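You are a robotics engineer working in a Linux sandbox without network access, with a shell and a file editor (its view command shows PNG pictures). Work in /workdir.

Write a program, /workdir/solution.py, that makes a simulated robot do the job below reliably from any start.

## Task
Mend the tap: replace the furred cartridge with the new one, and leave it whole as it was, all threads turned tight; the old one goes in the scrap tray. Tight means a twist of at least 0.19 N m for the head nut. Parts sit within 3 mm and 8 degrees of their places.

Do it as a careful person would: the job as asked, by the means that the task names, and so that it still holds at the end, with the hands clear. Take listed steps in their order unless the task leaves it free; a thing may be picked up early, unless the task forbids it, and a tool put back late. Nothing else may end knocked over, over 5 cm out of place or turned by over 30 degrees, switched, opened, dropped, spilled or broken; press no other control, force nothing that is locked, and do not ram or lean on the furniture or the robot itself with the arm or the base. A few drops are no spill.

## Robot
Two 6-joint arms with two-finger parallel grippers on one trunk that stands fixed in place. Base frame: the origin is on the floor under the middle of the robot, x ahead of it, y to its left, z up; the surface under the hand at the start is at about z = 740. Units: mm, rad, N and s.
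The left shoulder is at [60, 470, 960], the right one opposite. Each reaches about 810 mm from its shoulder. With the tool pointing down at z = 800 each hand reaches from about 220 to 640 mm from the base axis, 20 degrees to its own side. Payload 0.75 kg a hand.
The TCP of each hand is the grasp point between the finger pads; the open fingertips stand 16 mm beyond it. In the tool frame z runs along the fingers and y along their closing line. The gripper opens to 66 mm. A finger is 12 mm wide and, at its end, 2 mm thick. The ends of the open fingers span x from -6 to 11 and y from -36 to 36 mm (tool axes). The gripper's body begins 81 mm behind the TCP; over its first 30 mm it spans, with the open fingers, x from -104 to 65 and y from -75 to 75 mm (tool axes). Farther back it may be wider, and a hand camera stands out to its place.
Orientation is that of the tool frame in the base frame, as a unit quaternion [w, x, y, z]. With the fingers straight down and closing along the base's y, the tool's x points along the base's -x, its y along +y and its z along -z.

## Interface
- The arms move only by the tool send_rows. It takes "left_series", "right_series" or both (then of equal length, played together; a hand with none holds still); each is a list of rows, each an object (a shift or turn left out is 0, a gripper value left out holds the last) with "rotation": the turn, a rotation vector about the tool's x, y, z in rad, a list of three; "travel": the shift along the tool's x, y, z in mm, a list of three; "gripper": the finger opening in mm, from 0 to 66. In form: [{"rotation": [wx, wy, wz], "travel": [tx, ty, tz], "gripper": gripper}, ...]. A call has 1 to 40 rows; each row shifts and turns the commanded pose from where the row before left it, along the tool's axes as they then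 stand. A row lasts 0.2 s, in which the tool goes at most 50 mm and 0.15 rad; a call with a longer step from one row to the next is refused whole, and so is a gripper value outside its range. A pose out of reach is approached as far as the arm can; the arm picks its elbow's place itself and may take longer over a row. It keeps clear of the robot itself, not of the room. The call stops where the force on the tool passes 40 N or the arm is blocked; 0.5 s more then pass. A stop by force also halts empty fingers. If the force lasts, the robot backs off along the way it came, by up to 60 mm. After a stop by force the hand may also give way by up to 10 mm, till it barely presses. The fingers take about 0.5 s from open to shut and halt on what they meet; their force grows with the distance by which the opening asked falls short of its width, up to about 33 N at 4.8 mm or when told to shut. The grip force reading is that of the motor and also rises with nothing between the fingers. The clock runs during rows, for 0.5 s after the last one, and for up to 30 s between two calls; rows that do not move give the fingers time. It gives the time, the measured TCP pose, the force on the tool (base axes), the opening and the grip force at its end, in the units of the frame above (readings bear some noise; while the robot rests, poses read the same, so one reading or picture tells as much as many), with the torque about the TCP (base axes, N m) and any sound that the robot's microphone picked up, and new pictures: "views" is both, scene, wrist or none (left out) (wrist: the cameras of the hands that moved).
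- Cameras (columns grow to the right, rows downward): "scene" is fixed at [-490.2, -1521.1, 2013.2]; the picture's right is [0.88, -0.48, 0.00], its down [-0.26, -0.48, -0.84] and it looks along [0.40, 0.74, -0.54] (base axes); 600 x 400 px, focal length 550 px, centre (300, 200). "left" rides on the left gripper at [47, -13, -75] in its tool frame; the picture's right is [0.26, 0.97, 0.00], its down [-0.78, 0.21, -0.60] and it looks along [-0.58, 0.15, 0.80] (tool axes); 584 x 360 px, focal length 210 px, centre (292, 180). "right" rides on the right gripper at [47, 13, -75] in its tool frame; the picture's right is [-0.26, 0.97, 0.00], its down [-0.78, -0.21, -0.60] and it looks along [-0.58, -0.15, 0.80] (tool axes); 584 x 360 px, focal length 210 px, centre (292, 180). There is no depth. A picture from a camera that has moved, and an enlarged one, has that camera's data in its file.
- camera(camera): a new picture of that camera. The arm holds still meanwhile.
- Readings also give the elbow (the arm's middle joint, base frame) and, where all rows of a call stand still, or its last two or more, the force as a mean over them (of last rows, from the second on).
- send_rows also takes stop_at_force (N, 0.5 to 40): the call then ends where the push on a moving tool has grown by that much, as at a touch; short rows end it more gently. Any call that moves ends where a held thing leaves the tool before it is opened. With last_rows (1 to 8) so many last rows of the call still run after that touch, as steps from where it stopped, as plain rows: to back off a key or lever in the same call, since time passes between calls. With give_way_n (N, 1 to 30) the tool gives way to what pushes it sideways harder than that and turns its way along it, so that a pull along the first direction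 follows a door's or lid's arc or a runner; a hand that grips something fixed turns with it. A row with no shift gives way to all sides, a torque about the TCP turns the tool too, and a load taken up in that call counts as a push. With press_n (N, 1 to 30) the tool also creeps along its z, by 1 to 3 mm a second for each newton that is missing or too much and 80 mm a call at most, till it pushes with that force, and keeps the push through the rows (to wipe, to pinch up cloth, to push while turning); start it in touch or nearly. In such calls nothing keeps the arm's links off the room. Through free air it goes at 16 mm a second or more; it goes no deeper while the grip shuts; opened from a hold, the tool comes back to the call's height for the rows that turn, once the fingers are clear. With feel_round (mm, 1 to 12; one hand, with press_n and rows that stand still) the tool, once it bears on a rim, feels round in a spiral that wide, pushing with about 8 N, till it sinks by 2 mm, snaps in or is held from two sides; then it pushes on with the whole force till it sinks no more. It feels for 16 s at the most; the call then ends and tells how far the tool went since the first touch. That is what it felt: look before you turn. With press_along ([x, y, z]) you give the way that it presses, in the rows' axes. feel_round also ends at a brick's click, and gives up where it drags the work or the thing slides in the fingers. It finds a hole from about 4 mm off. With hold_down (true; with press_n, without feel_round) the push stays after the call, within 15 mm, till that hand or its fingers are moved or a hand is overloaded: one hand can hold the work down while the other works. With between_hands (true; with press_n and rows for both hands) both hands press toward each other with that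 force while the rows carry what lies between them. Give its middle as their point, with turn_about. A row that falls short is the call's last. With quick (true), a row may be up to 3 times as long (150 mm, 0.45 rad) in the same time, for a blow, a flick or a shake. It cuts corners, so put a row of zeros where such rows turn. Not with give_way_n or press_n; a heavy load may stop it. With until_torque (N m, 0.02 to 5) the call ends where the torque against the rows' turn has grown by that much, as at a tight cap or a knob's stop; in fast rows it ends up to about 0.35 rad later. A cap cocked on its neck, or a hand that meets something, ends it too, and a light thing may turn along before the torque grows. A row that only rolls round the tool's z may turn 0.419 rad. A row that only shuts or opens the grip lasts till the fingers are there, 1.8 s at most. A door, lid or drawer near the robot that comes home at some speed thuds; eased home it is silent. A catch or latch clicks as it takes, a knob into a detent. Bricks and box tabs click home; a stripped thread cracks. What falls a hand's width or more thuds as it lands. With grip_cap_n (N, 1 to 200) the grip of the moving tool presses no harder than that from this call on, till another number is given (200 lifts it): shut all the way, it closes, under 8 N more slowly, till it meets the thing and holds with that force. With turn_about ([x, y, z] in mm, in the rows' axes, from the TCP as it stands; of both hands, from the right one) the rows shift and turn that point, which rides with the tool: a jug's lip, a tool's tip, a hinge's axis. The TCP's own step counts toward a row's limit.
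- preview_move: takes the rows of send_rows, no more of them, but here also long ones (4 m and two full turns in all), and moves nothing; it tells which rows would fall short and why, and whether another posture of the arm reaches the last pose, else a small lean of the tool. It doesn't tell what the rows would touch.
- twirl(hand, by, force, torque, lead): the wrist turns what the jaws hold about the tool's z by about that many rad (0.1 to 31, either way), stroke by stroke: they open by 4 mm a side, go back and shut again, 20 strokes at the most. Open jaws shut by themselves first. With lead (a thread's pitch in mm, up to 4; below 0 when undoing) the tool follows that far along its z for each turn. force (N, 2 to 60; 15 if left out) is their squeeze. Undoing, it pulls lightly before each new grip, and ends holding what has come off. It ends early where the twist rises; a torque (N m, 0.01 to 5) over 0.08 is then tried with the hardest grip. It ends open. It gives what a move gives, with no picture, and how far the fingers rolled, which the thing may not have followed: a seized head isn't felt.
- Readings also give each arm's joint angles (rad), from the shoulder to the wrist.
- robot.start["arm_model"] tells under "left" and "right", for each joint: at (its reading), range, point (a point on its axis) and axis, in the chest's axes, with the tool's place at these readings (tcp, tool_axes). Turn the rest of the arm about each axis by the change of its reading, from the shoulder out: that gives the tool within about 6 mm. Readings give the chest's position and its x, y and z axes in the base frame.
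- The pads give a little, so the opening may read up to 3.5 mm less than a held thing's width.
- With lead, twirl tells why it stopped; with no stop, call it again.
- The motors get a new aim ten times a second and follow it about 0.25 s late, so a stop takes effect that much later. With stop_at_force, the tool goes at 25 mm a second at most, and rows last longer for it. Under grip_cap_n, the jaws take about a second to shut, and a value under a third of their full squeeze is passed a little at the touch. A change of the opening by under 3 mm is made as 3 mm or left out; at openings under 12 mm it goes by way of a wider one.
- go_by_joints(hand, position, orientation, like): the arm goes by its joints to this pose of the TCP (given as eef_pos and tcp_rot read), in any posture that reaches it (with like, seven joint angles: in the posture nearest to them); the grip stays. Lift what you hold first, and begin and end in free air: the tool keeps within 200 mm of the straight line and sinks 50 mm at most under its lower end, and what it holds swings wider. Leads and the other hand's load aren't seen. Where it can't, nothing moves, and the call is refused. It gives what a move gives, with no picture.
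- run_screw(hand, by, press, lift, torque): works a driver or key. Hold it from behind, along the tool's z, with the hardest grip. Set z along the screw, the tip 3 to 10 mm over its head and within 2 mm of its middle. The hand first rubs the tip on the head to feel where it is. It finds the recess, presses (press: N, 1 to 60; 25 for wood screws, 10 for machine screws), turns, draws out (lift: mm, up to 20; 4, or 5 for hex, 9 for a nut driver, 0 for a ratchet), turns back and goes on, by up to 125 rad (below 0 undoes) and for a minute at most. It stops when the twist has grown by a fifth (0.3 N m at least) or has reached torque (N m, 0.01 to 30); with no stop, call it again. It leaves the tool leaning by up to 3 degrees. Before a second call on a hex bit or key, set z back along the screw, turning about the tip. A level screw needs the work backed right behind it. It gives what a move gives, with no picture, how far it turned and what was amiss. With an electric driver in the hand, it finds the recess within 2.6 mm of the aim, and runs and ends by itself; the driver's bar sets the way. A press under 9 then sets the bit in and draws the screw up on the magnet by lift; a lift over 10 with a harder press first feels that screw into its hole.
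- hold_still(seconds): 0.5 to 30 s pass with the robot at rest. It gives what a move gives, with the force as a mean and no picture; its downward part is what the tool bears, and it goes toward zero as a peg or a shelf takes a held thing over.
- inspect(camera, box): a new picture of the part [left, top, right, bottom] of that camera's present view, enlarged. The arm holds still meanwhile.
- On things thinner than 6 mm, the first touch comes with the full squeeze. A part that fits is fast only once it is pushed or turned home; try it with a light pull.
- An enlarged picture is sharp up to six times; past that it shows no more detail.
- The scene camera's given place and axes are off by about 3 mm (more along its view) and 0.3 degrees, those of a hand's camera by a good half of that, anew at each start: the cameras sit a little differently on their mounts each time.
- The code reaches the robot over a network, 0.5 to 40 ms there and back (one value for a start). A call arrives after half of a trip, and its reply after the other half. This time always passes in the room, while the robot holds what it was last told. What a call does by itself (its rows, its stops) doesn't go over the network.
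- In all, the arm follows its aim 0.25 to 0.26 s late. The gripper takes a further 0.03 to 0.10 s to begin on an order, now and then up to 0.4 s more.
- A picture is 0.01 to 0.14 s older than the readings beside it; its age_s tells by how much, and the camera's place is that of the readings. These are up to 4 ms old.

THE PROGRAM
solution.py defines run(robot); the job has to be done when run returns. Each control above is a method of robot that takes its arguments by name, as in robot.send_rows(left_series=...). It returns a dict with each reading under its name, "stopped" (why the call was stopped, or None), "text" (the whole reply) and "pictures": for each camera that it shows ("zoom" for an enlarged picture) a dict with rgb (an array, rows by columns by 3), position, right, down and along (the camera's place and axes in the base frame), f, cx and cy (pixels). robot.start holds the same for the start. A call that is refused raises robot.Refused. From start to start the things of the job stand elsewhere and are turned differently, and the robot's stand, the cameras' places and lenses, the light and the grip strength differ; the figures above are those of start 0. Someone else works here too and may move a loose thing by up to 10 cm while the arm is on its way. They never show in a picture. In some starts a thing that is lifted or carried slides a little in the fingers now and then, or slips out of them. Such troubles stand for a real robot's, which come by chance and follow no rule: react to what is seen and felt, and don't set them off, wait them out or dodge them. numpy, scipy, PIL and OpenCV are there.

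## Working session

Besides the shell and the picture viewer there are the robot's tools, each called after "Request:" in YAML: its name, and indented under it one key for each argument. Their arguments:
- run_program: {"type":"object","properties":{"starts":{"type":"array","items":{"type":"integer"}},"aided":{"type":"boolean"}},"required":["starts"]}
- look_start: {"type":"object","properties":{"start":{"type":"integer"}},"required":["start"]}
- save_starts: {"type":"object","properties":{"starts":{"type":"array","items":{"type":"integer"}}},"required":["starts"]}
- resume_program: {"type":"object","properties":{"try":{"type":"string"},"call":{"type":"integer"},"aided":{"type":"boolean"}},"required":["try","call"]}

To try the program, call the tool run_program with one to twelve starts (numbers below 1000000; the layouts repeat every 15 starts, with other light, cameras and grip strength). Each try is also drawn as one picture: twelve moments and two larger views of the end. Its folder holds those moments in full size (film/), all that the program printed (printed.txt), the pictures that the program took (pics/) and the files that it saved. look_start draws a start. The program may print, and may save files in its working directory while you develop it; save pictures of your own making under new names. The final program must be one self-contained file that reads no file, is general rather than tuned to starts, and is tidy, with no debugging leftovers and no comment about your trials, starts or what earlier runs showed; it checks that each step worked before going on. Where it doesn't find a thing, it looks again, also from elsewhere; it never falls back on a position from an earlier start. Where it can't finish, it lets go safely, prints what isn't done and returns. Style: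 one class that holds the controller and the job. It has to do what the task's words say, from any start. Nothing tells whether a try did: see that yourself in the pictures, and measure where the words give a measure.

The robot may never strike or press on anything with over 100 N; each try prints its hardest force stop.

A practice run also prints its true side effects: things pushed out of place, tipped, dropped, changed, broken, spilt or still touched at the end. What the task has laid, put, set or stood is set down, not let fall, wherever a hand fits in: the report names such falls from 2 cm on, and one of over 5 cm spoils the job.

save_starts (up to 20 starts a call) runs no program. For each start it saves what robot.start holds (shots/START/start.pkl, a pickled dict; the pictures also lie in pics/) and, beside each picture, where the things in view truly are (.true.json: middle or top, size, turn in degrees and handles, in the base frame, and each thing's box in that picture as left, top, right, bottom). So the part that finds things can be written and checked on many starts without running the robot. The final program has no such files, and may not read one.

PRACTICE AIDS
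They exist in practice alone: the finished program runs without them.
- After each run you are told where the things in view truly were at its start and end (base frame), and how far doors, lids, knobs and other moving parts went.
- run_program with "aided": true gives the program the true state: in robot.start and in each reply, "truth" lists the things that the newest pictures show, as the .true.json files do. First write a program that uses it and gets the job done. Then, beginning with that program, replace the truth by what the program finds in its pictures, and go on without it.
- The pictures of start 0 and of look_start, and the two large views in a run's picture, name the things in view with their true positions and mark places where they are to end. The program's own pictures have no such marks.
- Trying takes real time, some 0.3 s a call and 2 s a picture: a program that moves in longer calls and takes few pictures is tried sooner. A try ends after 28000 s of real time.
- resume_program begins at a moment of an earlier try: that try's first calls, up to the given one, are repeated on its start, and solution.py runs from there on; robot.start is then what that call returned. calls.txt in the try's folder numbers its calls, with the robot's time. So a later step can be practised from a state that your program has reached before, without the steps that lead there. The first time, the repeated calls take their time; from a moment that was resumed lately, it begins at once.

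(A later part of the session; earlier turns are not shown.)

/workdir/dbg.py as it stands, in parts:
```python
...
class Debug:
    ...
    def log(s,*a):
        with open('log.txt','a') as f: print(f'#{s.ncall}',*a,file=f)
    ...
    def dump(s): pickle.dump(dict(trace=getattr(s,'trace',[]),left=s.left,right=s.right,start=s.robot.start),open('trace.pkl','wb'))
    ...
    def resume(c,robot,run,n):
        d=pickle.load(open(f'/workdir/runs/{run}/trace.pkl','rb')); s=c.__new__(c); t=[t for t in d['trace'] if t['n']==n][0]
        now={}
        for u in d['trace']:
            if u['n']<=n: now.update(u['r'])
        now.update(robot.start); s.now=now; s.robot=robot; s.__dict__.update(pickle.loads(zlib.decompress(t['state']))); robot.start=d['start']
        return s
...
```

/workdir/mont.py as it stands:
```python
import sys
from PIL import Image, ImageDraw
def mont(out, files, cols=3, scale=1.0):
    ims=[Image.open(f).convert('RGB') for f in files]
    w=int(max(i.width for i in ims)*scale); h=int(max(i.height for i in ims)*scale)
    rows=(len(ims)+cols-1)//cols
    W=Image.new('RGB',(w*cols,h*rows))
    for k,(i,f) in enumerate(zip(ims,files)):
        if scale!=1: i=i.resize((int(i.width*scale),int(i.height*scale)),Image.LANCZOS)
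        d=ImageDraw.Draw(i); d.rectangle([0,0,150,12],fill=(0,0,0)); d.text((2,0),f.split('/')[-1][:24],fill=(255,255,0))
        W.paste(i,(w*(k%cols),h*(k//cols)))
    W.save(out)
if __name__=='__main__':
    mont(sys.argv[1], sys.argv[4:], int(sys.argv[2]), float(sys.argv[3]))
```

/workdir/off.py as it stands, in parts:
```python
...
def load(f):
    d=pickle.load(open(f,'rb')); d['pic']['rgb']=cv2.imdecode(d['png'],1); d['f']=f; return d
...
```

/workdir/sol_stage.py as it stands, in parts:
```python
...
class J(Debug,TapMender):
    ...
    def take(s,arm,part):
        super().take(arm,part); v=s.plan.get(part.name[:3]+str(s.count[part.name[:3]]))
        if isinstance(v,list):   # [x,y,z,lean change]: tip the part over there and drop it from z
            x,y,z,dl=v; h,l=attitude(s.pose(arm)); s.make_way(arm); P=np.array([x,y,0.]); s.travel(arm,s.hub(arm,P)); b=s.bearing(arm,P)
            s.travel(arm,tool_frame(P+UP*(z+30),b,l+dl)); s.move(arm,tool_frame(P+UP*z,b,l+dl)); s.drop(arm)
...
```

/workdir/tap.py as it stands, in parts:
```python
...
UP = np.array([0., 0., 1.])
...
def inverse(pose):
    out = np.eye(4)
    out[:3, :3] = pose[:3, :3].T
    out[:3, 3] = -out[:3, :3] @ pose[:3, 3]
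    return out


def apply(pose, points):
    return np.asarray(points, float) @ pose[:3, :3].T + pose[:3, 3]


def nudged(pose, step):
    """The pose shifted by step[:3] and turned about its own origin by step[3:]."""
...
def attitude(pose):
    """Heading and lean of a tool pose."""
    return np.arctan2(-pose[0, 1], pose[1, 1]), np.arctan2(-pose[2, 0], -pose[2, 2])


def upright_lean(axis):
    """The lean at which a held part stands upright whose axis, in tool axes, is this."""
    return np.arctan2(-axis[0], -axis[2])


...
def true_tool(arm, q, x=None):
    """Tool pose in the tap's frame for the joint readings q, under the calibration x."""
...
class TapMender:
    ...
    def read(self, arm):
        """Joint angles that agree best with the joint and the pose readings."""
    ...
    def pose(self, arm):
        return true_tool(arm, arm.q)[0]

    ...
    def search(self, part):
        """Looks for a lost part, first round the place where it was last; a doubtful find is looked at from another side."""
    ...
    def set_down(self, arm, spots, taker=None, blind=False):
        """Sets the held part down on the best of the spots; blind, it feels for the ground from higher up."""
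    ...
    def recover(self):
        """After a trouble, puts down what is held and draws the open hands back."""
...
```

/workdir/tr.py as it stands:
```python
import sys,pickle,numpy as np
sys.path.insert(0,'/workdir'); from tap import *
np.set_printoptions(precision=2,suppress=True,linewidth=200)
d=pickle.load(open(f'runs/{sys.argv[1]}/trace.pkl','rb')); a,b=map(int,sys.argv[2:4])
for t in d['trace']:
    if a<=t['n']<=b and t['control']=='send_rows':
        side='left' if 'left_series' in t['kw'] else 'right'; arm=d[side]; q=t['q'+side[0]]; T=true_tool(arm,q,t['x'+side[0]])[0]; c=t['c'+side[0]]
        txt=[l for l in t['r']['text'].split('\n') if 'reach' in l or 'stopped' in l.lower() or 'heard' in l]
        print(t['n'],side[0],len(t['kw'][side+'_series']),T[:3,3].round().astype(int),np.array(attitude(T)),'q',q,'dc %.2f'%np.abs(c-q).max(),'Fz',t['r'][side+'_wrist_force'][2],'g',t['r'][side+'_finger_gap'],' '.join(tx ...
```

Request:
run_program:
  starts: [2,4,7,10]
  aided: true

```text
start 2: the program ran to its end; ended at 1406 s after 1026 calls; force stops 0; side effects: none; picture: runs/036_start2/film.png
truly, at the start (base frame, mm): new cartridge middle [446.0, -125.0, 789.0], turned -90.0 degrees; head nut middle [396.0, 10.0, 871.0], turned -90.0 degrees; push cap middle [396.0, 10.0, 904.0], turned -90.0 degrees; scrap top [358.0, 209.0, 744.0], turned -87.0 degrees; scrap tray middle [358.0, 209.0, 755.0], turned -87.0 degrees; leaflet middle [624.0, 89.0, 873.0], turned -86.0 degrees; blue connector middle [398.0, -374.0, 748.0], turned -90.0 degrees; blue tube middle [270.0, -410.0, 743.0]
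truly, at the end (base frame, mm): head nut middle [396.0, 10.0, 871.0], turned -22.0 degrees; push cap middle [396.0, 10.0, 904.0], turned -89.0 degrees; furred cartridge middle [357.0, 209.0, 789.0], turned -79.0 degrees; scrap top [358.0, 209.0, 744.0], turned -87.0 degrees; blue tube middle [270.0, -410.0, 743.0]; scrap tray middle [358.0, 209.0, 755.0], turned -87.0 degrees; blue connector middle [398.0, -374.0, 748.0], turned -90.0 degrees; blue connector middle [398.0, -446.0, 748.0], turned -90.0 degrees; pink connector middle [398.0, -504.0, 748.0], turned -90.0 degrees
#156 slide nut 5
#160 STAGED drop nut from [-135. -222.   44.]
#162 staged | take_off>fetch
#184 FOUND nut [-104. -184.   25.] [ 4.  6. -7.] (array([-104., -184.,   25.]), 127)
#386 spring is not to be seen | search
#599 ed flip | put_on>fetch>set_aside>set_down
#621 FOUND nut [ -65. -212.   24.] [  0.   0. -10.] (array([ -66., -211.,   21.]), 180)
#644 held_nut r=1.25 step=[ 6.   0.3 -8.8] [ 0.  0. -0.] at [ -68. -213.   56.] ax [ -1. -10.  -1.]
#659 at_nut r=0.99 step=[ 2.7 13.1  0.6] [ 1. -0.  2.] at [ -65. -199.   22.] ax [ -0. -10.  -0.]
#677 slide nut -7
#818 FOUND spr [ -77. -163.    8.] [-7. -7.  0.] (array([ -78., -163.,    9.]), 90)
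#899 held_spr r=0.86 step=[-18.8   1.1  -1.2] [-0.  3.  0.] at [ -73. -231.   34.] ax [ -1. -10.   0.]
#903 held_spr r=1.05 step=[ 9.  -1.  -7.9] [0. 5. 0.] at [ -67. -217.   64.] ax [-0. -0. 10.]
#903 slide spr -15
The tap is mended.
calls 1026

start 4: the program ran to its end; ended at 2928 s after 2415 calls; force stops 1, the hardest at 46 N; side effects: none; picture: runs/036_start4/film.png
truly, at the start (base frame, mm): new cartridge middle [446.0, -175.0, 789.0], turned -90.0 degrees; head nut middle [396.0, -40.0, 871.0], turned -90.0 degrees; push cap middle [396.0, -40.0, 904.0], turned -90.0 degrees; scrap top [414.0, 162.0, 744.0], turned -109.0 degrees; leaflet middle [619.0, -127.0, 873.0], turned -88.0 degrees; blue connector middle [398.0, -424.0, 748.0], turned -90.0 degrees; scrap tray middle [414.0, 162.0, 755.0], turned -109.0 degrees; blue tube middle [270.0, -460.0, 743.0]; blue connector middle [398.0, -496.0, 748.0], turned -90.0 degrees
truly, at the end (base frame, mm): head nut middle [396.0, -40.0, 871.0], turned 10.0 degrees; push cap middle [396.0, -40.0, 904.0], turned -91.0 degrees; furred cartridge middle [417.0, 158.0, 789.0], turned -72.0 degrees; scrap top [415.0, 161.0, 744.0], turned -109.0 degrees; blue tube middle [270.0, -460.0, 743.0]; blue connector middle [398.0, -424.0, 748.0], turned -90.0 degrees; blue connector middle [398.0, -496.0, 748.0], turned -90.0 degrees; scrap tray middle [415.0, 161.0, 755.0], turned -109.0 degrees; pink connector middle [398.0, -554.0, 748.0], turned -90.0 degrees
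held_rin r=1.36 step=[3.7 0.2 1.2] [  0. -20.   0.] at [-148. -213.   85.] ax [-0. -4.  9.]
#1234 held_rin r=1.44 step=[4.3 0.2 1.1] [  0. -19.   0.] at [-149. -216.   86.] ax [-0. -3.  9.]
#1277 held_rin r=1.48 step=[3.7 0.2 0.8] [  0. -19.   0.] at [-148. -215.   86.] ax [-0. -3.  9.]
#1321 held_rin r=1.37 step=[3.  0.2 1.2] [  0. -20.   0.] at [-146. -210.   86.] ax [-0. -4.  9.]
#1372 held_rin r=1.35 step=[3.3 0.3 0.9] [  0. -20.   0.] at [-144. -212.   86.] ax [-0. -4.  9.]
#1414 held_rin r=1.42 step=[3.  0.2 1.2] [  0. -20.   0.] at [-145. -215.   85.] ax [-0. -4.  9.]
#1432 ring cannot be taken upright | put_on>fetch
#1459 held_rin r=1.41 step=[3.9 0.2 0.8] [  0. -19.   0.] at [-146. -212.   86.] ax [-0. -3.  9.]
#1504 held_rin r=1.40 step=[3.6 0.2 0.9] [  0. -20.   0.] at [-146. -214.   86.] ax [-0. -4.  9.]
#1554 held_rin r=1.43 step=[3.8 0.2 1. ] [  0. -19.   0.] at [-153. -211.   85.] ax [-0. -3.  9.]
#1597 held_rin r=1.44 step=[3.  0.1 0.9] [  0. -20.   0.] at [-148. -211.   87.] ax [ 0. -4.  9.]
#1641 held_rin r=1.47 step=[3.9 0.2 0.9] [  0. -19.   0.] at [-149. -214.   86.] ax [-0. -3.  9.]
#1681 held_rin r=1.42 step=[  6.    0.2 -10.8] [  0. -18.   0.] at [-147. -211.   86.] ax [-0. -3.  9.]
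#1723 held_rin r=1.44 step=[3.7 0.2 1. ] [  0. -19.   0.] at [-149. -211.   87.] ax [-0. -4.  9.]
#1732 right arm was stopped (out of reach) | put_on>fetch>set_aside>set_down>lower
#1736 right arm was stopped (out of reach) | recover>rise>move>follow
#1790 held_rin r=1.38 step=[3.4 0.2 1.1] [  0. -20.   0.] at [-148. -212.   86.] ax [-0. -4.  9.]
#1839 held_rin r=1.39 step=[3.4 0.2 0.9] [  0. -20.   0.] at [-148. -236.   84.] ax [-0. -3.  9.]
#1891 held_rin r=1.41 step=[3.8 0.5 1.3] [  0. -20.   0.] at [ -1.  -1. 183.] ax [-1. -3.  9.]
#1891 right arm cannot reach that far | put_on>seat>move
#1940 held_rin r=1.46 step=[3.1 0.1 1.4] [  0. -20.   0.] at [-148. -214.   84.] ax [-0. -4.  9.]
#1944 held_rin r=1.35 step=[  3.6   0.1 -11.1] [ 0. -1.  0.] at [-148. -211.   40.] ax [-0. -0. 10.]
#1979 held_rin r=1.41 step=[2.4 0.2 0.5] [  0. -20.   0.] at [-145. -211.   86.] ax [-0. -4.  9.]
#2021 held_rin r=1.38 step=[3.  0.2 1. ] [  0. -20.   0.] at [-147. -212.   85.] ax [-0. -4.  9.]
#2066 held_rin r=1.45 step=[4.5 0.2 1. ] [  0. -19.   0.] at [-147. -217.   85.] ax [-0. -3.  9.]
#2119 held_rin r=1.38 step=[4.  0.5 0.6] [  0. -19.   0.] at [  2.  -2. 186.] ax [ 0. -3.  9.]
#2119 right arm cannot reach that far | put_on>seat>move
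The tap is mended.
calls 2415

start 7: the program ran to its end; ended at 734 s after 597 calls; force stops 0; side effects: none; picture: runs/036_start7/film.png
truly, at the start (base frame, mm): new cartridge middle [496.0, -225.0, 789.0], turned -90.0 degrees; head nut middle [446.0, -90.0, 871.0], turned -90.0 degrees; push cap middle [446.0, -90.0, 904.0], turned -90.0 degrees; scrap top [445.0, 129.0, 744.0], turned -94.0 degrees; scrap tray middle [445.0, 129.0, 755.0], turned -94.0 degrees; blue connector middle [448.0, -474.0, 748.0], turned -90.0 degrees; blue tube middle [320.0, -510.0, 743.0]; blue connector middle [448.0, -546.0, 748.0], turned -90.0 degrees; pink connector middle [448.0, -604.0, 748.0], turned -90.0 degrees
truly, at the end (base frame, mm): head nut middle [446.0, -90.0, 871.0], turned -64.0 degrees; push cap middle [446.0, -90.0, 904.0], turned -92.0 degrees; furred cartridge middle [445.0, 131.0, 789.0], turned -119.0 degrees; scrap top [445.0, 129.0, 744.0], turned -94.0 degrees; blue tube middle [320.0, -510.0, 743.0]; blue connector middle [448.0, -474.0, 748.0], turned -90.0 degrees; scrap tray middle [445.0, 129.0, 755.0], turned -94.0 degrees; blue connector middle [448.0, -546.0, 748.0], turned -90.0 degrees; pink connector middle [448.0, -604.0, 748.0], turned -90.0 degrees
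#41 STAGED slide cap1 24
#45 held_cap r=1.61 step=[ 0.  -0.4 12. ] [ 0. -0.  0.] at [  0.  -0. 203.] ax [ 0. -0. 10.]
#45 slide cap 24
#137 STAGED slide nut1 20
#145 held_nut r=0.94 step=[-0.9 -0.2 20.8] [ 0. -3.  0.] at [ -0.  -2. 200.] ax [-0. -0. 10.]
#145 slide nut 21
#255 STAGED slide old1 22
#259 held_old r=1.14 step=[13.  -0.2 17.2] [-0. -0.  0.] at [ -1.   1. 166.] ax [ 0. -0. 10.]
#259 slide old 22
#299 STAGED slide new1 22
#303 slide new 22
#303 new cartridge has slid in the fingers | put_on
#382 STAGED slide nut2 11
#386 held_nut r=0.99 step=[-0.5 -0.3 11.1] [ 1.  4. -0.] at [ -71. -232.   97.] ax [ 0.  0. 10.]
#386 slide nut 11
#517 STAGED slide cap2 24
#521 slide cap 24
#521 cap has slid in the fingers | put_on
The tap is mended.
calls 597

start 10: the program ran to its end; ended at 781 s after 613 calls; force stops 0; side effects: none; picture: runs/036_start10/film.png
truly, at the start (base frame, mm): new cartridge middle [496.0, -225.0, 789.0], turned -90.0 degrees; head nut middle [446.0, -90.0, 871.0], turned -90.0 degrees; push cap middle [446.0, -90.0, 904.0], turned -90.0 degrees; scrap top [410.0, 117.0, 744.0], turned -112.0 degrees; scrap tray middle [410.0, 117.0, 755.0], turned -112.0 degrees; blue connector middle [448.0, -474.0, 748.0], turned -90.0 degrees; leaflet middle [690.0, -123.0, 873.0], turned -101.0 degrees; blue tube middle [320.0, -510.0, 743.0]; blue connector middle [448.0, -546.0, 748.0], turned -90.0 degrees
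truly, at the end (base frame, mm): head nut middle [446.0, -90.0, 871.0], turned -51.0 degrees; push cap middle [446.0, -90.0, 904.0], turned -98.0 degrees; furred cartridge middle [411.0, 120.0, 789.0], turned -122.0 degrees; scrap top [410.0, 117.0, 744.0], turned -112.0 degrees; blue tube middle [320.0, -510.0, 743.0]; blue connector middle [448.0, -474.0, 748.0], turned -90.0 degrees; scrap tray middle [410.0, 117.0, 755.0], turned -112.0 degrees; blue connector middle [448.0, -546.0, 748.0], turned -90.0 degrees; pink connector middle [448.0, -604.0, 748.0], turned -90.0 degrees
#253 old cartridge slipped out of the fingers | scrap>fetch>take>rise>move
#268 FOUND old [ -1.  -0. 132.] [ 0.  0. 10.] (array([  0.,   0., 131.]), 0)
#327 STAGED drop new from [  3.   2. 152.]
#329 staged | put_on>seat>bring>travel>move
#341 FOUND new [ -2.  -0. 132.] [ 0. -0. 10.] (array([ -1.,   0., 131.]), 0)
The tap is mended.
calls 613
```

```bash
cd /workdir; grep -v "held_rin r=1" runs/036_start4/printed.txt | cut -c1-130 | head -24; grep -E "^#(12[0-4][0-9]) " runs/036_start4/log.txt | grep -v "  w=" | cut -c1-150; grep -n "STOP" runs/036_start4/log.txt | grep -v "torque" | cut -c1-140 | head
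```

```text
#49 right arm cannot reach that far | take_off>fetch>travel>move
#540 ring cannot be taken upright | take_off>fetch
#657 right arm was stopped (out of reach) | put_on>fetch>take>feel_ring>settle
#700 right arm cannot reach that far | put_on>seat>move
#1082 ring cannot be taken upright | put_on>fetch
#1432 ring cannot be taken upright | put_on>fetch
#1732 right arm was stopped (out of reach) | put_on>fetch>set_aside>set_down>lower
#1736 right arm was stopped (out of reach) | recover>rise>move>follow
#1891 right arm cannot reach that far | put_on>seat>move
#2119 right arm cannot reach that far | put_on>seat>move
The tap is mended.
calls 2415
#1207 at_rin r=1.62 step=[ 0.9  0.5 -0.6] [ 0. -0. -0.] at [-151. -216.    4.] ax [-0. -0. 10.]
#1212 at_rin r=1.51 step=[ 0.4  0.  -0.1] [ 1. -0.  0.] at [-150. -216.    4.] ax [-0. -0. 10.]
#1224 lower 8(3,3|3) 6(3,3|3) 4(3,3|3) 1(1,2|3) -0(1,2|6) -0(2,2|12) -> -0.4
#1232 t=1511 close ring r p=[-150.2 -213.2   21. ] Fz=2.3 Tz=-0.02 gap=29.5 q=[0.81, 0.31, 2.36, 0.1, 0.48, -0.83]
#1234 !! held_rin r=1.44 step=[4.3 0.2 1.1] [  0. -19.   0.] at [-149. -216.   86.] ax [-0. -3.  9.]
#1238 held_rin r=1.48 step=[0.  0.1 0.1] [ 0. -1.  0.] at [-150. -214.   37.] ax [-0. -0. 10.]
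#1243 lower 8(0,0|2) 6(1,2|3) 4(1,1|7) 1(-0,-1|8) -> 0.8
#1243 t=1529 let go ring r p=[-143.8 -208.6   21.2] Fz=8.4 Tz=-0.1 gap=29.5 q=[0.83, 0.48, 2.06, 0.01, 0.96, 0.02]
494:#1739 STOP stopped in row 1 (right hand): the force on the tool passed its limit at 46 N (the reading
```

```bash
cd /workdir && grep -E "^#(1[6-9][0-9]|2[0-7][0-9]) " runs/036_start4/log.txt | grep -v "  w=" | grep -v sight | cut -c1-150 | tail -16; python3 tr.py 036_start4 1727 1740 100 | cut -c1-190; cd runs/036_start4/dbg; python3 ../../../mont.py /tmp/a.png 3 0.66 1234* 1238* $(ls 02[0-3]*held_rin* | head -1)
```

```text
#210 t=284 close ring r p=[  0.5   1.8 152.7] Fz=-0.2 Tz=-0.07 gap=28.8 q=[0.89, 0.74, 0.99, 0.01, 1.41, 0.02]
#212 held_old r=0.68 step=[1.2 0.  0.9] [ 1. -2. -0.] at [ -1.  -1. 126.] ax [-0. -0. 10.]
#214 !! held_rin r=1.09 step=[2.9 0.3 1.1] [  0. -20.   0.] at [ -2.  -1. 214.] ax [-2. -3.  9.]
#217 held_rin r=1.40 step=[-0.1 -0.1  0.7] [ 0. -1.  0.] at [-148. -214.   40.] ax [-0. -0. 10.]
#224 lower 12(3,2|2) 7(2,1|2) 4(2,1|3) 3(1,0|10) -> 2.6
#224 t=304 let go ring r p=[-143.3 -208.8   22.4] Fz=9.5 Tz=0.07 gap=28.8 q=[0.83, 0.48, 2.06, 0.01, 0.97, 0.02]
#232 at_rin r=1.52 step=[ 2.1  1.8 -1. ] [ 0. -0. -0.] at [-147. -213.    4.] ax [-0. -0. 10.]
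#235 at_rin r=1.50 step=[-0.1  0.2  0. ] [ 0. -0. -0.] at [-147. -213.    4.] ax [-0. -0. 10.]
#246 lower 8(2,2|3) 5(2,1|4) 3(2,1|2) 2(2,1|4) 0(1,1|3) -1(1,2|9) -> -1.0
#256 t=338 close ring r p=[-147.3 -210.8   19.6] Fz=0.1 Tz=-0.09 gap=28.8 q=[0.81, 0.32, 2.34, 0.09, 0.5, -0.82]
#258 !! held_rin r=1.31 step=[2.6 0.3 1.4] [  0. -18.   0.] at [-148. -213.   84.] ax [ 0. -3.  9.]
#262 held_rin r=1.42 step=[ 0.6 -0.   1.8] [ 0. -2.  0.] at [-151. -215.   38.] ax [-0. -0. 10.]
#266 lower 8(1,0|2) 5(1,0|3) 3(0,-0|8) -> 3.2
#266 t=355 let go ring r p=[-144.1 -209.1   24.6] Fz=7.9 Tz=0.07 gap=28.6 q=[0.83, 0.48, 2.06, 0.01, 0.98, 0.02]
#274 at_rin r=1.51 step=[ 2.3  1.4 -0.8] [ 0. -0.  0.] at [-147. -214.    4.] ax [-0. -0. 10.]
#277 at_rin r=1.50 step=[-0.2  0.1 -0.2] [0. 0. 0.] at [-148. -214.    4.] ax [-0. -0. 10.]
1727 r 1 [-148 -205   29] [ 1.58 -0.31] q [ 0.97  0.43  2.12 -0.23  0.91 -0.42] dc 0.03 Fz 10.6 g 29.0 
1728 r 1 [-148 -205   29] [ 1.59 -0.31] q [ 0.97  0.43  2.12 -0.23  0.91 -0.42] dc 0.03 Fz 18.3 g 29.0 
1729 r 1 [-147 -207   22] [ 1.57 -0.31] q [ 0.96  0.45  2.12 -0.23  0.89 -0.41] dc 0.03 Fz 9.9 g 28.8 
1730 r 1 [-147 -207   21] [ 1.57 -0.31] q [ 0.96  0.46  2.12 -0.23  0.89 -0.4 ] dc 0.03 Fz 13.9 g 28.8 
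1731 r 1 [-147 -207   20] [ 1.57 -0.31] q [ 0.96  0.46  2.12 -0.23  0.88 -0.4 ] dc 0.04 Fz 15.2 g 28.8 
1732 r 1 [-147 -207   19] [ 1.57 -0.31] q [ 0.96  0.46  2.12 -0.23  0.88 -0.4 ] dc 0.05 Fz 14.9 g 28.7 right hand out of reach, approached as far as the arm can: row 1 (row 1: the arm would 
1733 l 1 [-130  366  302] [-0.49  0.  ] q [ 0.61 -0.37  2.01  0.01  1.49  0.1 ] dc 0.01 Fz -0.9 g 65.8 
1734 l 1 [-130  366  302] [-0.49  0.  ] q [ 0.61 -0.37  2.01  0.01  1.49  0.1 ] dc 0.01 Fz -0.6 g 65.8 
1735 r 1 [-146 -207   18] [ 1.58 -0.32] q [ 0.96  0.47  2.12 -0.24  0.88 -0.4 ] dc 0.02 Fz 31.3 g 28.7 
1736 r 21 [-146 -207   18] [ 1.57 -0.32] q [ 0.96  0.47  2.12 -0.23  0.88 -0.4 ] dc 0.29 Fz 30.4 g 28.7 right hand out of reach, approached as far as the arm can: row 1 (row 1: the arm would
1737 l 1 [-130  366  302] [-0.49  0.  ] q [ 0.61 -0.37  2.    0.01  1.49  0.1 ] dc 0.01 Fz -0.3 g 65.8 
1738 l 1 [-130  367  302] [-0.49  0.  ] q [ 0.61 -0.37  2.    0.01  1.49  0.1 ] dc 0.01 Fz -0.7 g 65.8 
1739 r 1 [-146 -207   17] [ 1.57 -0.32] q [ 0.96  0.47  2.12 -0.23  0.88 -0.4 ] dc 0.02 Fz 0.7 g 28.7 stopped in row 1 (right hand): the force on the tool passed its limit at 46 N (the readi
1740 r 21 [-146 -202  112] [ 1.57 -0.3 ] q [ 0.96  0.22  2.07 -0.18  1.16 -0.49] dc 0.01 Fz -5.4 g 28.7 
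```

View /tmp/a.png

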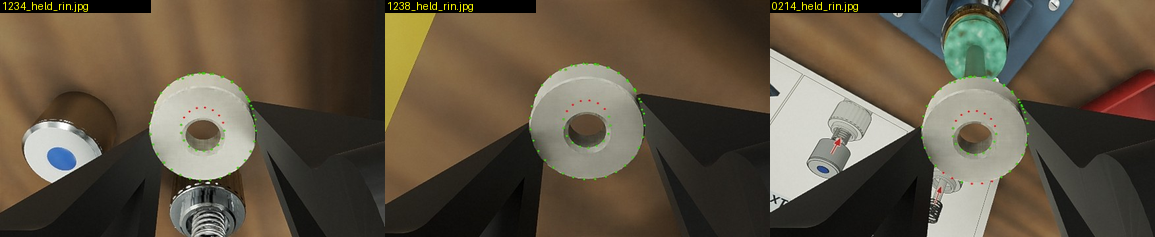

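```bash
cd /workdir && for d in runs/0{28,29,30,31,32,33,34,35,36}_start*; do a=$(grep -m1 "close ring" $d/log.txt | sed -E 's/.*p=\[ *([-0-9.]+) +([-0-9.]+) +([-0-9.]+)\].*gap=([0-9.]+) q=\[[-0-9.]+, ([-0-9.]+), ([-0-9.]+), [-0-9.]+, ([-0-9.]+).*/\1 \2 \3 \4 \5 \6 \7/' | awk '{printf "p %s %s %s gap %s lean %.2f", $1,$2,$3,$4,3.1416-$5-$6-$7}'); b=$(grep -m1 "held_rin" $d/log.txt | sed -E 's/.*step=(\[[^]]*\] \[[^]]*\]).*/\1/'); echo "${d:5} $a $b"; done | sed 's/  */ /g'
```

```text
028_start0 p 2.4 2. 152.6 gap 29.1 lean 0.00 [-0.6 -0.2 0.6] [-0.1 -0.6 -0. ]
028_start7 p 2.3 2.6 151.5 gap 29.1 lean 0.03 [-1.4 -0.5 0.5] [-0.2 -0.5 -0. ]
029_start1 p 1.2 1. 152.4 gap 29.1 lean 0.17 [-2.4 -0.4 0.6] [-0. -0.4 -0. ]
029_start2 p -1.1 1. 150.7 gap 28.7 lean 0.18 
029_start4 p 0.5 0.5 152.6 gap 28.7 lean 0.00 [3.7 0. 3.4] [ 0.1 -18.6 -0. ]
029_start9 p -0.6 0.8 154.6 gap 28.8 lean 0.36 
030_start0 
031_start0 p 3.3 3. 151.2 gap 29.1 lean 0.00 [1.9 0.6 0. ] [ 0. -13. 0.]
031_start1 p 1.6 0.6 154.5 gap 29.6 lean 0.17 [-2.1 -0.5 0.3] [-0. 1. 0.]
031_start2 p 0.8 1.8 153.8 gap 28.7 lean 0.18 [-1.6 -0.3 0.2] [ 0. 1. -0.]
031_start4 p -0.1 0.7 146.7 gap 29.5 lean 0.00 [ 0.2 -0.3 0.3] [ 0. -1. -0.]
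032_start1 p 0.7 0.9 153.2 gap 29.1 lean 0.18 [-1.7 -0.7 1.1] [-0. -0. -0.]
032_start3 p -0.5 1.3 149.7 gap 28.6 lean 0.22 [-1. -0. 0.5] [ 0. -0. -0.]
032_start7 p 2.3 2.3 150.6 gap 29.2 lean 0.03 [-0.5 -0.7 0.6] [-0. -1. -0.]
032_start9 p -0.9 -0.7 154.9 gap 28.8 lean 0.36 [-2. -0.3 0.9] [ 0. 0. -0.]
033_start10 p 1.5 0.7 153.8 gap 29.6 lean -0.02 [-0.5 -0.5 -0.3] [-0. -1. -0.]
033_start5 p 0.7 1.3 151.5 gap 29.7 lean 0.00 [-1.2 -0.4 0.1] [-0. 2. 0.]
033_start6 p 0.3 2.3 153.1 gap 29.6 lean 0.15 [-0.6 -0.1 -0.3] [0. 0. 0.]
033_start8 p 2.3 1.7 152.9 gap 29.1 lean 0.03 [-0.6 -0.5 0.1] [-0. -1. -0.]
034_start10 p 2.9 1.7 153.9 gap 29.6 lean -0.01 [-0.7 -0.4 -0.1] [-0. -1. -0.]
034_start5 p 1.2 1.8 150.9 gap 28.8 lean 0.01 [-0.4 -0.2 0. ] [-0. 2. 0.]
034_start6 p 0.4 0.2 152.4 gap 29.2 lean 0.15 [ 0.8 -0.5 1.2] [-0. 0. 0.]
034_start8 p 1.4 1.7 151.9 gap 29.0 lean 0.03 [-0.1 -0.5 0.3] [-0. -0. 0.]
035_start10 p 2. 1.7 153.2 gap 29.2 lean -0.02 [-1.4 -0.1 0.6] [-0. -0. -0.]
035_start2 p 0.5 0.1 151.9 gap 28.7 lean 0.23 [-2.1 -0.2 0.8] [ 0. 1. -0.]
035_start6 p #227 t=293 close gap ring lean 2.84 [-1.5 -0.2 0.5] [ 0. -0. -0.]
035_start8 p #385 t=670 close gap ring lean 2.24 [-0.5 -0.3 0.6] [ 0. -1. 0.]
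036_start10 p 1.2 1.5 154.7 gap 29.6 lean -0.03 [-0.4 -0.3 -0.3] [-0. 1. 0.]
036_start2 p 0.1 0.7 152.9 gap 28.7 lean 0.23 [-1.6 -0.3 0.7] [-0. 1. 0.]
036_start4 p 0.5 1.8 152.7 gap 28.8 lean 0.00 [2.9 0.3 1.1] [ 0. -20. 0.]
036_start7 p 1.8 1.4 151.2 gap 29.2 lean 0.01 [-0.8 -0.4 0.2] [-0. 0. -0.]grep: runs/030_start0/log.txt: No such file or directory
grep: runs/030_start0/log.txt: No such file or directory
```

```bash
cd /workdir && cat > _t.py <<'E'
import pickle,glob,zlib,re,numpy as np,tap
from tap import *
np.set_printoptions(precision=1,suppress=True)
for f in sorted(glob.glob('runs/0[23]*_start*/trace.pkl')):
    if int(f[5:8])<28: continue
    d=pickle.load(open(f,'rb')); tr={t['n']:t for t in d['trace']}; log=open(f[:-9]+'log.txt').read()
    cap=[x for x in d['start'].get('truth') or [] if x['name']=='push cap']
    if not cap: continue
    o=np.array(cap[0]['centre'])*[1,1,0]+[0,0,740]; out=[]
    for m in re.finditer(r'#(\d+) t=\d+ close ring r',log):
        n=int(m[1]); t=tr[n]; T=true_tool(d['right'],t['qr'],t['xr'])[0]
        st=pickle.loads(zlib.decompress(t['state'])); ring=st['ring']
        k=re.search(r'held_rin r=\S+ step=\[[^\]]*\] \[ *\S+ +(\S+)',log[m.end():])
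        c=apply(inverse(T),apply(ring.pose,UP*4.75))
        if k and abs(ring.pose[2,2])>.9: out.append(f"({c[0]:.1f} {c[2]:.1f} l{attitude(T)[1]:.2f}:{float(k[1]):.0f})")
    if out: print(f[5:8],f.split('/')[1][9:],' '.join(out[:1]+out[1:][-7:]))
E
python3 _t.py 2>&1 | cut -c1-200 | paste - - 
```

```text
031 0 (5.3 13.8 l0.00:-13)	031 1 (6.0 16.8 l0.21:1)
031 2 (6.6 15.8 l0.20:1)	031 4 (2.3 9.7 l0.04:-1) (3.7 16.1 l0.04:-1)
032 1 (5.9 15.0 l0.21:-0)	032 3 (3.0 12.8 l0.20:-0) (4.5 13.7 l0.29:-0)
032 7 (4.4 13.2 l0.01:-1)	032 9 (6.9 16.8 l0.39:0)
033 10 (3.0 17.0 l0.00:-1) (10.8 16.6 l0.61:1)	033 5 (2.5 14.3 l-0.01:2)
033 6 (5.1 15.8 l0.20:0) (3.6 15.0 l0.20:2)	033 8 (3.8 15.6 l0.00:-1)
034 10 (4.2 17.2 l0.01:-1) (2.4 16.1 l-0.30:-3)	034 5 (3.7 13.6 l0.00:2)
034 6 (4.6 14.8 l0.20:0) (6.5 15.2 l0.20:0)	034 8 (2.8 14.3 l-0.00:-0)
035 10 (4.1 16.0 l0.00:-0)	035 2 (5.2 14.1 l0.25:1)
035 6 (4.1 14.9 l0.19:-0)	035 8 (1.7 14.5 l-0.01:-1)
036 10 (3.1 18.1 l-0.00:1)	036 2 (5.2 15.1 l0.26:1)
036 4 (3.7 15.3 l0.05:-20) (4.0 16.0 l0.04:0) (3.6 15.9 l0.05:-20) (4.4 16.1 l0.05:-20) (4.2 15.8 l0.05:-20) (3.5 16.0 l0.04:-19) (4.8 16.3 l0.06:-1) (3.1 16.0 l0.04:-0)	036 7 (3.5 14.0 l-0.01:0)
```

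```bash
cd /workdir && python3 tr.py 036_start4 1723 1727 100 | cut -c1-120; python3 - <<'E'
import pickle
d=pickle.load(open('/workdir/runs/036_start4/trace.pkl','rb'))
for t in d['trace']:
    if t['n'] in (1732,): print([l for l in t['r']['text'].split('\n') if 'reach' in l])
E
grep -E "^#(172[0-9]|173[0-2]) " runs/036_start4/log.txt | cut -c1-150; python3 tr.py 036_start4 650 657 200 | cut -c1-260
cat > solution.py <<'E'
import sys,os; sys.path.insert(0,'/workdir')
from dbg import *
class J(Debug,TapMender):
    off=3.5
    def note(s,*a): s.log(*a)
    def grip_pose(s,part,h,l):
        p=super().grip_pose(part,h,l); return nudged(p,-p[:3,0]*(s.off-3.5))
def run(robot):
    s=J.resume(robot,'036_start4',232); arm=s.right
    try:
        for s.off in (1.5,-.5,5.5,7.5,-2.5,3.5,.5):
            try:
                s.take(arm,s.ring); print(s.off,'lean %.2f up %.2f'%(attitude(s.pose(arm))[1],upright_lean(arm.hold.local[:3,2])),apply(arm.hold.local,UP*4.75),arm.gap)
                s.set_down(arm,[(0,np.array([-147,-213,0.]))])
            except Trouble as e: print(s.off,e); s.recover(); s.ring.placed or s.search(s.ring)
    finally: s.dump()
E
```

```text
1724 r 6 [-151 -204   54] [ 1.59 -0.3 ] q [ 0.97  0.35  2.13 -0.2   0.97 -0.44] dc 0.03 Fz 2.0 g 29.0 
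1726 r 4 [-149 -205   31] [ 1.59 -0.31] q [ 0.97  0.42  2.12 -0.22  0.92 -0.42] dc 0.02 Fz 2.4 g 29.0 
1727 r 1 [-148 -205   29] [ 1.58 -0.31] q [ 0.97  0.43  2.12 -0.23  0.91 -0.42] dc 0.03 Fz 10.6 g 29.0 
["right hand out of reach, approached as far as the arm can: row 1 (row 1: the arm would meet the robot's body; short by 4.0 mm and 0.0 rad)"]
#1721 t=2079 close ring r p=[-151.4 -211.3   21.1] Fz=1.1 Tz=0.06 gap=29.0 q=[0.82, 0.31, 2.36, 0.09, 0.48, -0.82]
#1723 !! held_rin r=1.44 step=[3.7 0.2 1. ] [  0. -19.   0.] at [-149. -211.   87.] ax [-0. -4.  9.]
#1723       w=0.66 sh=0.87 su=1.9 guess [-148.7 -210.5   97.7] gap=29.0  true [-149. -211.   88.] tilt 1
#1725 held_rin r=1.55 step=[-0.   0.1  0.4] [ 0. -0.  0.] at [-151. -213.   38.] ax [-0. -0. 10.]
#1725       w=0.67 sh=0.88 su=0.4 guess [-151.3 -208.8   48.7] gap=29.0  true [-152. -214.   39.] tilt 20
#1732 lower 9(2,1|11) 8(2,1|18) 1(3,-1|10) 0(3,-1|14) -1(3,-1|15) -> None
#1732 Trouble: the right arm was stopped (out of reach) in put_on>fetch>set_aside>set_down>lower>follow
#1732 ==== recover  t=2092
650 r 1 [-153 -213   28] [1.59 0.05] q [ 0.82  0.28  2.37  0.09  0.5  -0.82] dc 0.03 Fz 3.5 g 17.9 
651 r 1 [-153 -213   26] [1.59 0.05] q [ 0.82  0.29  2.37  0.09  0.5  -0.82] dc 0.03 Fz 5.5 g 17.9 
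652 r 1 [-153 -213   26] [1.59 0.05] q [ 0.82  0.29  2.37  0.09  0.5  -0.82] dc 0.04 Fz 15.3 g 17.9 
653 r 1 [-153 -213   26] [1.59 0.05] q [ 0.82  0.29  2.37  0.09  0.5  -0.82] dc 0.01 Fz -1.5 g 17.9 
654 r 1 [-151 -212   32] [1.57 0.06] q [ 0.81  0.27  2.36  0.1   0.52 -0.81] dc 0.01 Fz -4.6 g 17.9 
655 r 1 [-150 -212   32] [1.57 0.06] q [ 0.81  0.27  2.36  0.09  0.52 -0.81] dc 0.01 Fz 0.1 g 41.9 
656 r 6 [-155 -215   21] [1.59 0.04] q [ 0.82  0.31  2.37  0.1   0.48 -0.83] dc 0.03 Fz 5.8 g 41.9 
657 r 1 [-155 -215   21] [1.59 0.05] q [ 0.82  0.31  2.37  0.1   0.48 -0.83] dc 0.03 Fz 5.0 g 41.9 right hand out of reach, approached as far as the arm can: row 1 (row 1: the arm would meet the robot's body; short by 4.0 mm and 0.017 rad)
```

Request:
resume_program:
  try: "036_start4"
  call: 232
  aided: true

```text
start 4: the program ran to its end; ended at 638 s after 309 calls; force stops 0; side effects: none; picture: runs/037_start4/film.png
truly, at the start (base frame, mm): new cartridge middle [446.0, -175.0, 789.0], turned -90.0 degrees; head nut middle [396.0, -40.0, 871.0], turned -90.0 degrees; push cap middle [396.0, -40.0, 904.0], turned -90.0 degrees; scrap top [414.0, 162.0, 744.0], turned -109.0 degrees; leaflet middle [619.0, -127.0, 873.0], turned -88.0 degrees; blue connector middle [398.0, -424.0, 748.0], turned -90.0 degrees; scrap tray middle [414.0, 162.0, 755.0], turned -109.0 degrees; blue tube middle [270.0, -460.0, 743.0]; blue connector middle [398.0, -496.0, 748.0], turned -90.0 degrees
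truly, at the end (base frame, mm): new cartridge middle [446.0, -175.0, 789.0], turned -90.0 degrees; thrust ring middle [249.0, -254.0, 745.0], turned 123.0 degrees; return spring middle [267.0, -175.0, 786.0], turned -17.0 degrees; head nut middle [267.0, -175.0, 761.0], turned -17.0 degrees; push cap middle [327.0, -233.0, 758.0], turned -101.0 degrees; furred cartridge middle [396.0, -40.0, 871.0], turned -89.0 degrees; scrap top [414.0, 162.0, 744.0], turned -109.0 degrees; blue tube middle [270.0, -460.0, 743.0]; scrap tray middle [414.0, 162.0, 755.0], turned -109.0 degrees; leaflet middle [619.0, -127.0, 873.0], turned -88.0 degrees
1.5 lean 0.05 up -0.32 [ 1.3  0.1 16.8] 28.8
-0.5 lean 0.05 up -0.33 [ 1.3  0.1 17.4] 29.3
5.5 lean 0.07 up -0.28 [ 6.5  0.1 16.7] 29.7
7.5 lean 0.04 up -0.26 [ 8.4  0.  16. ] 29.7
-2.5 lean 0.05 up 0.07 [-2.6 -0.1 16.6] 28.6
3.5 lean 0.04 up -0.30 [ 3.9  0.2 20.8] 28.6
0.5 lean 0.05 up -0.31 [ 0.5  0.3 16.7] 29.1
```

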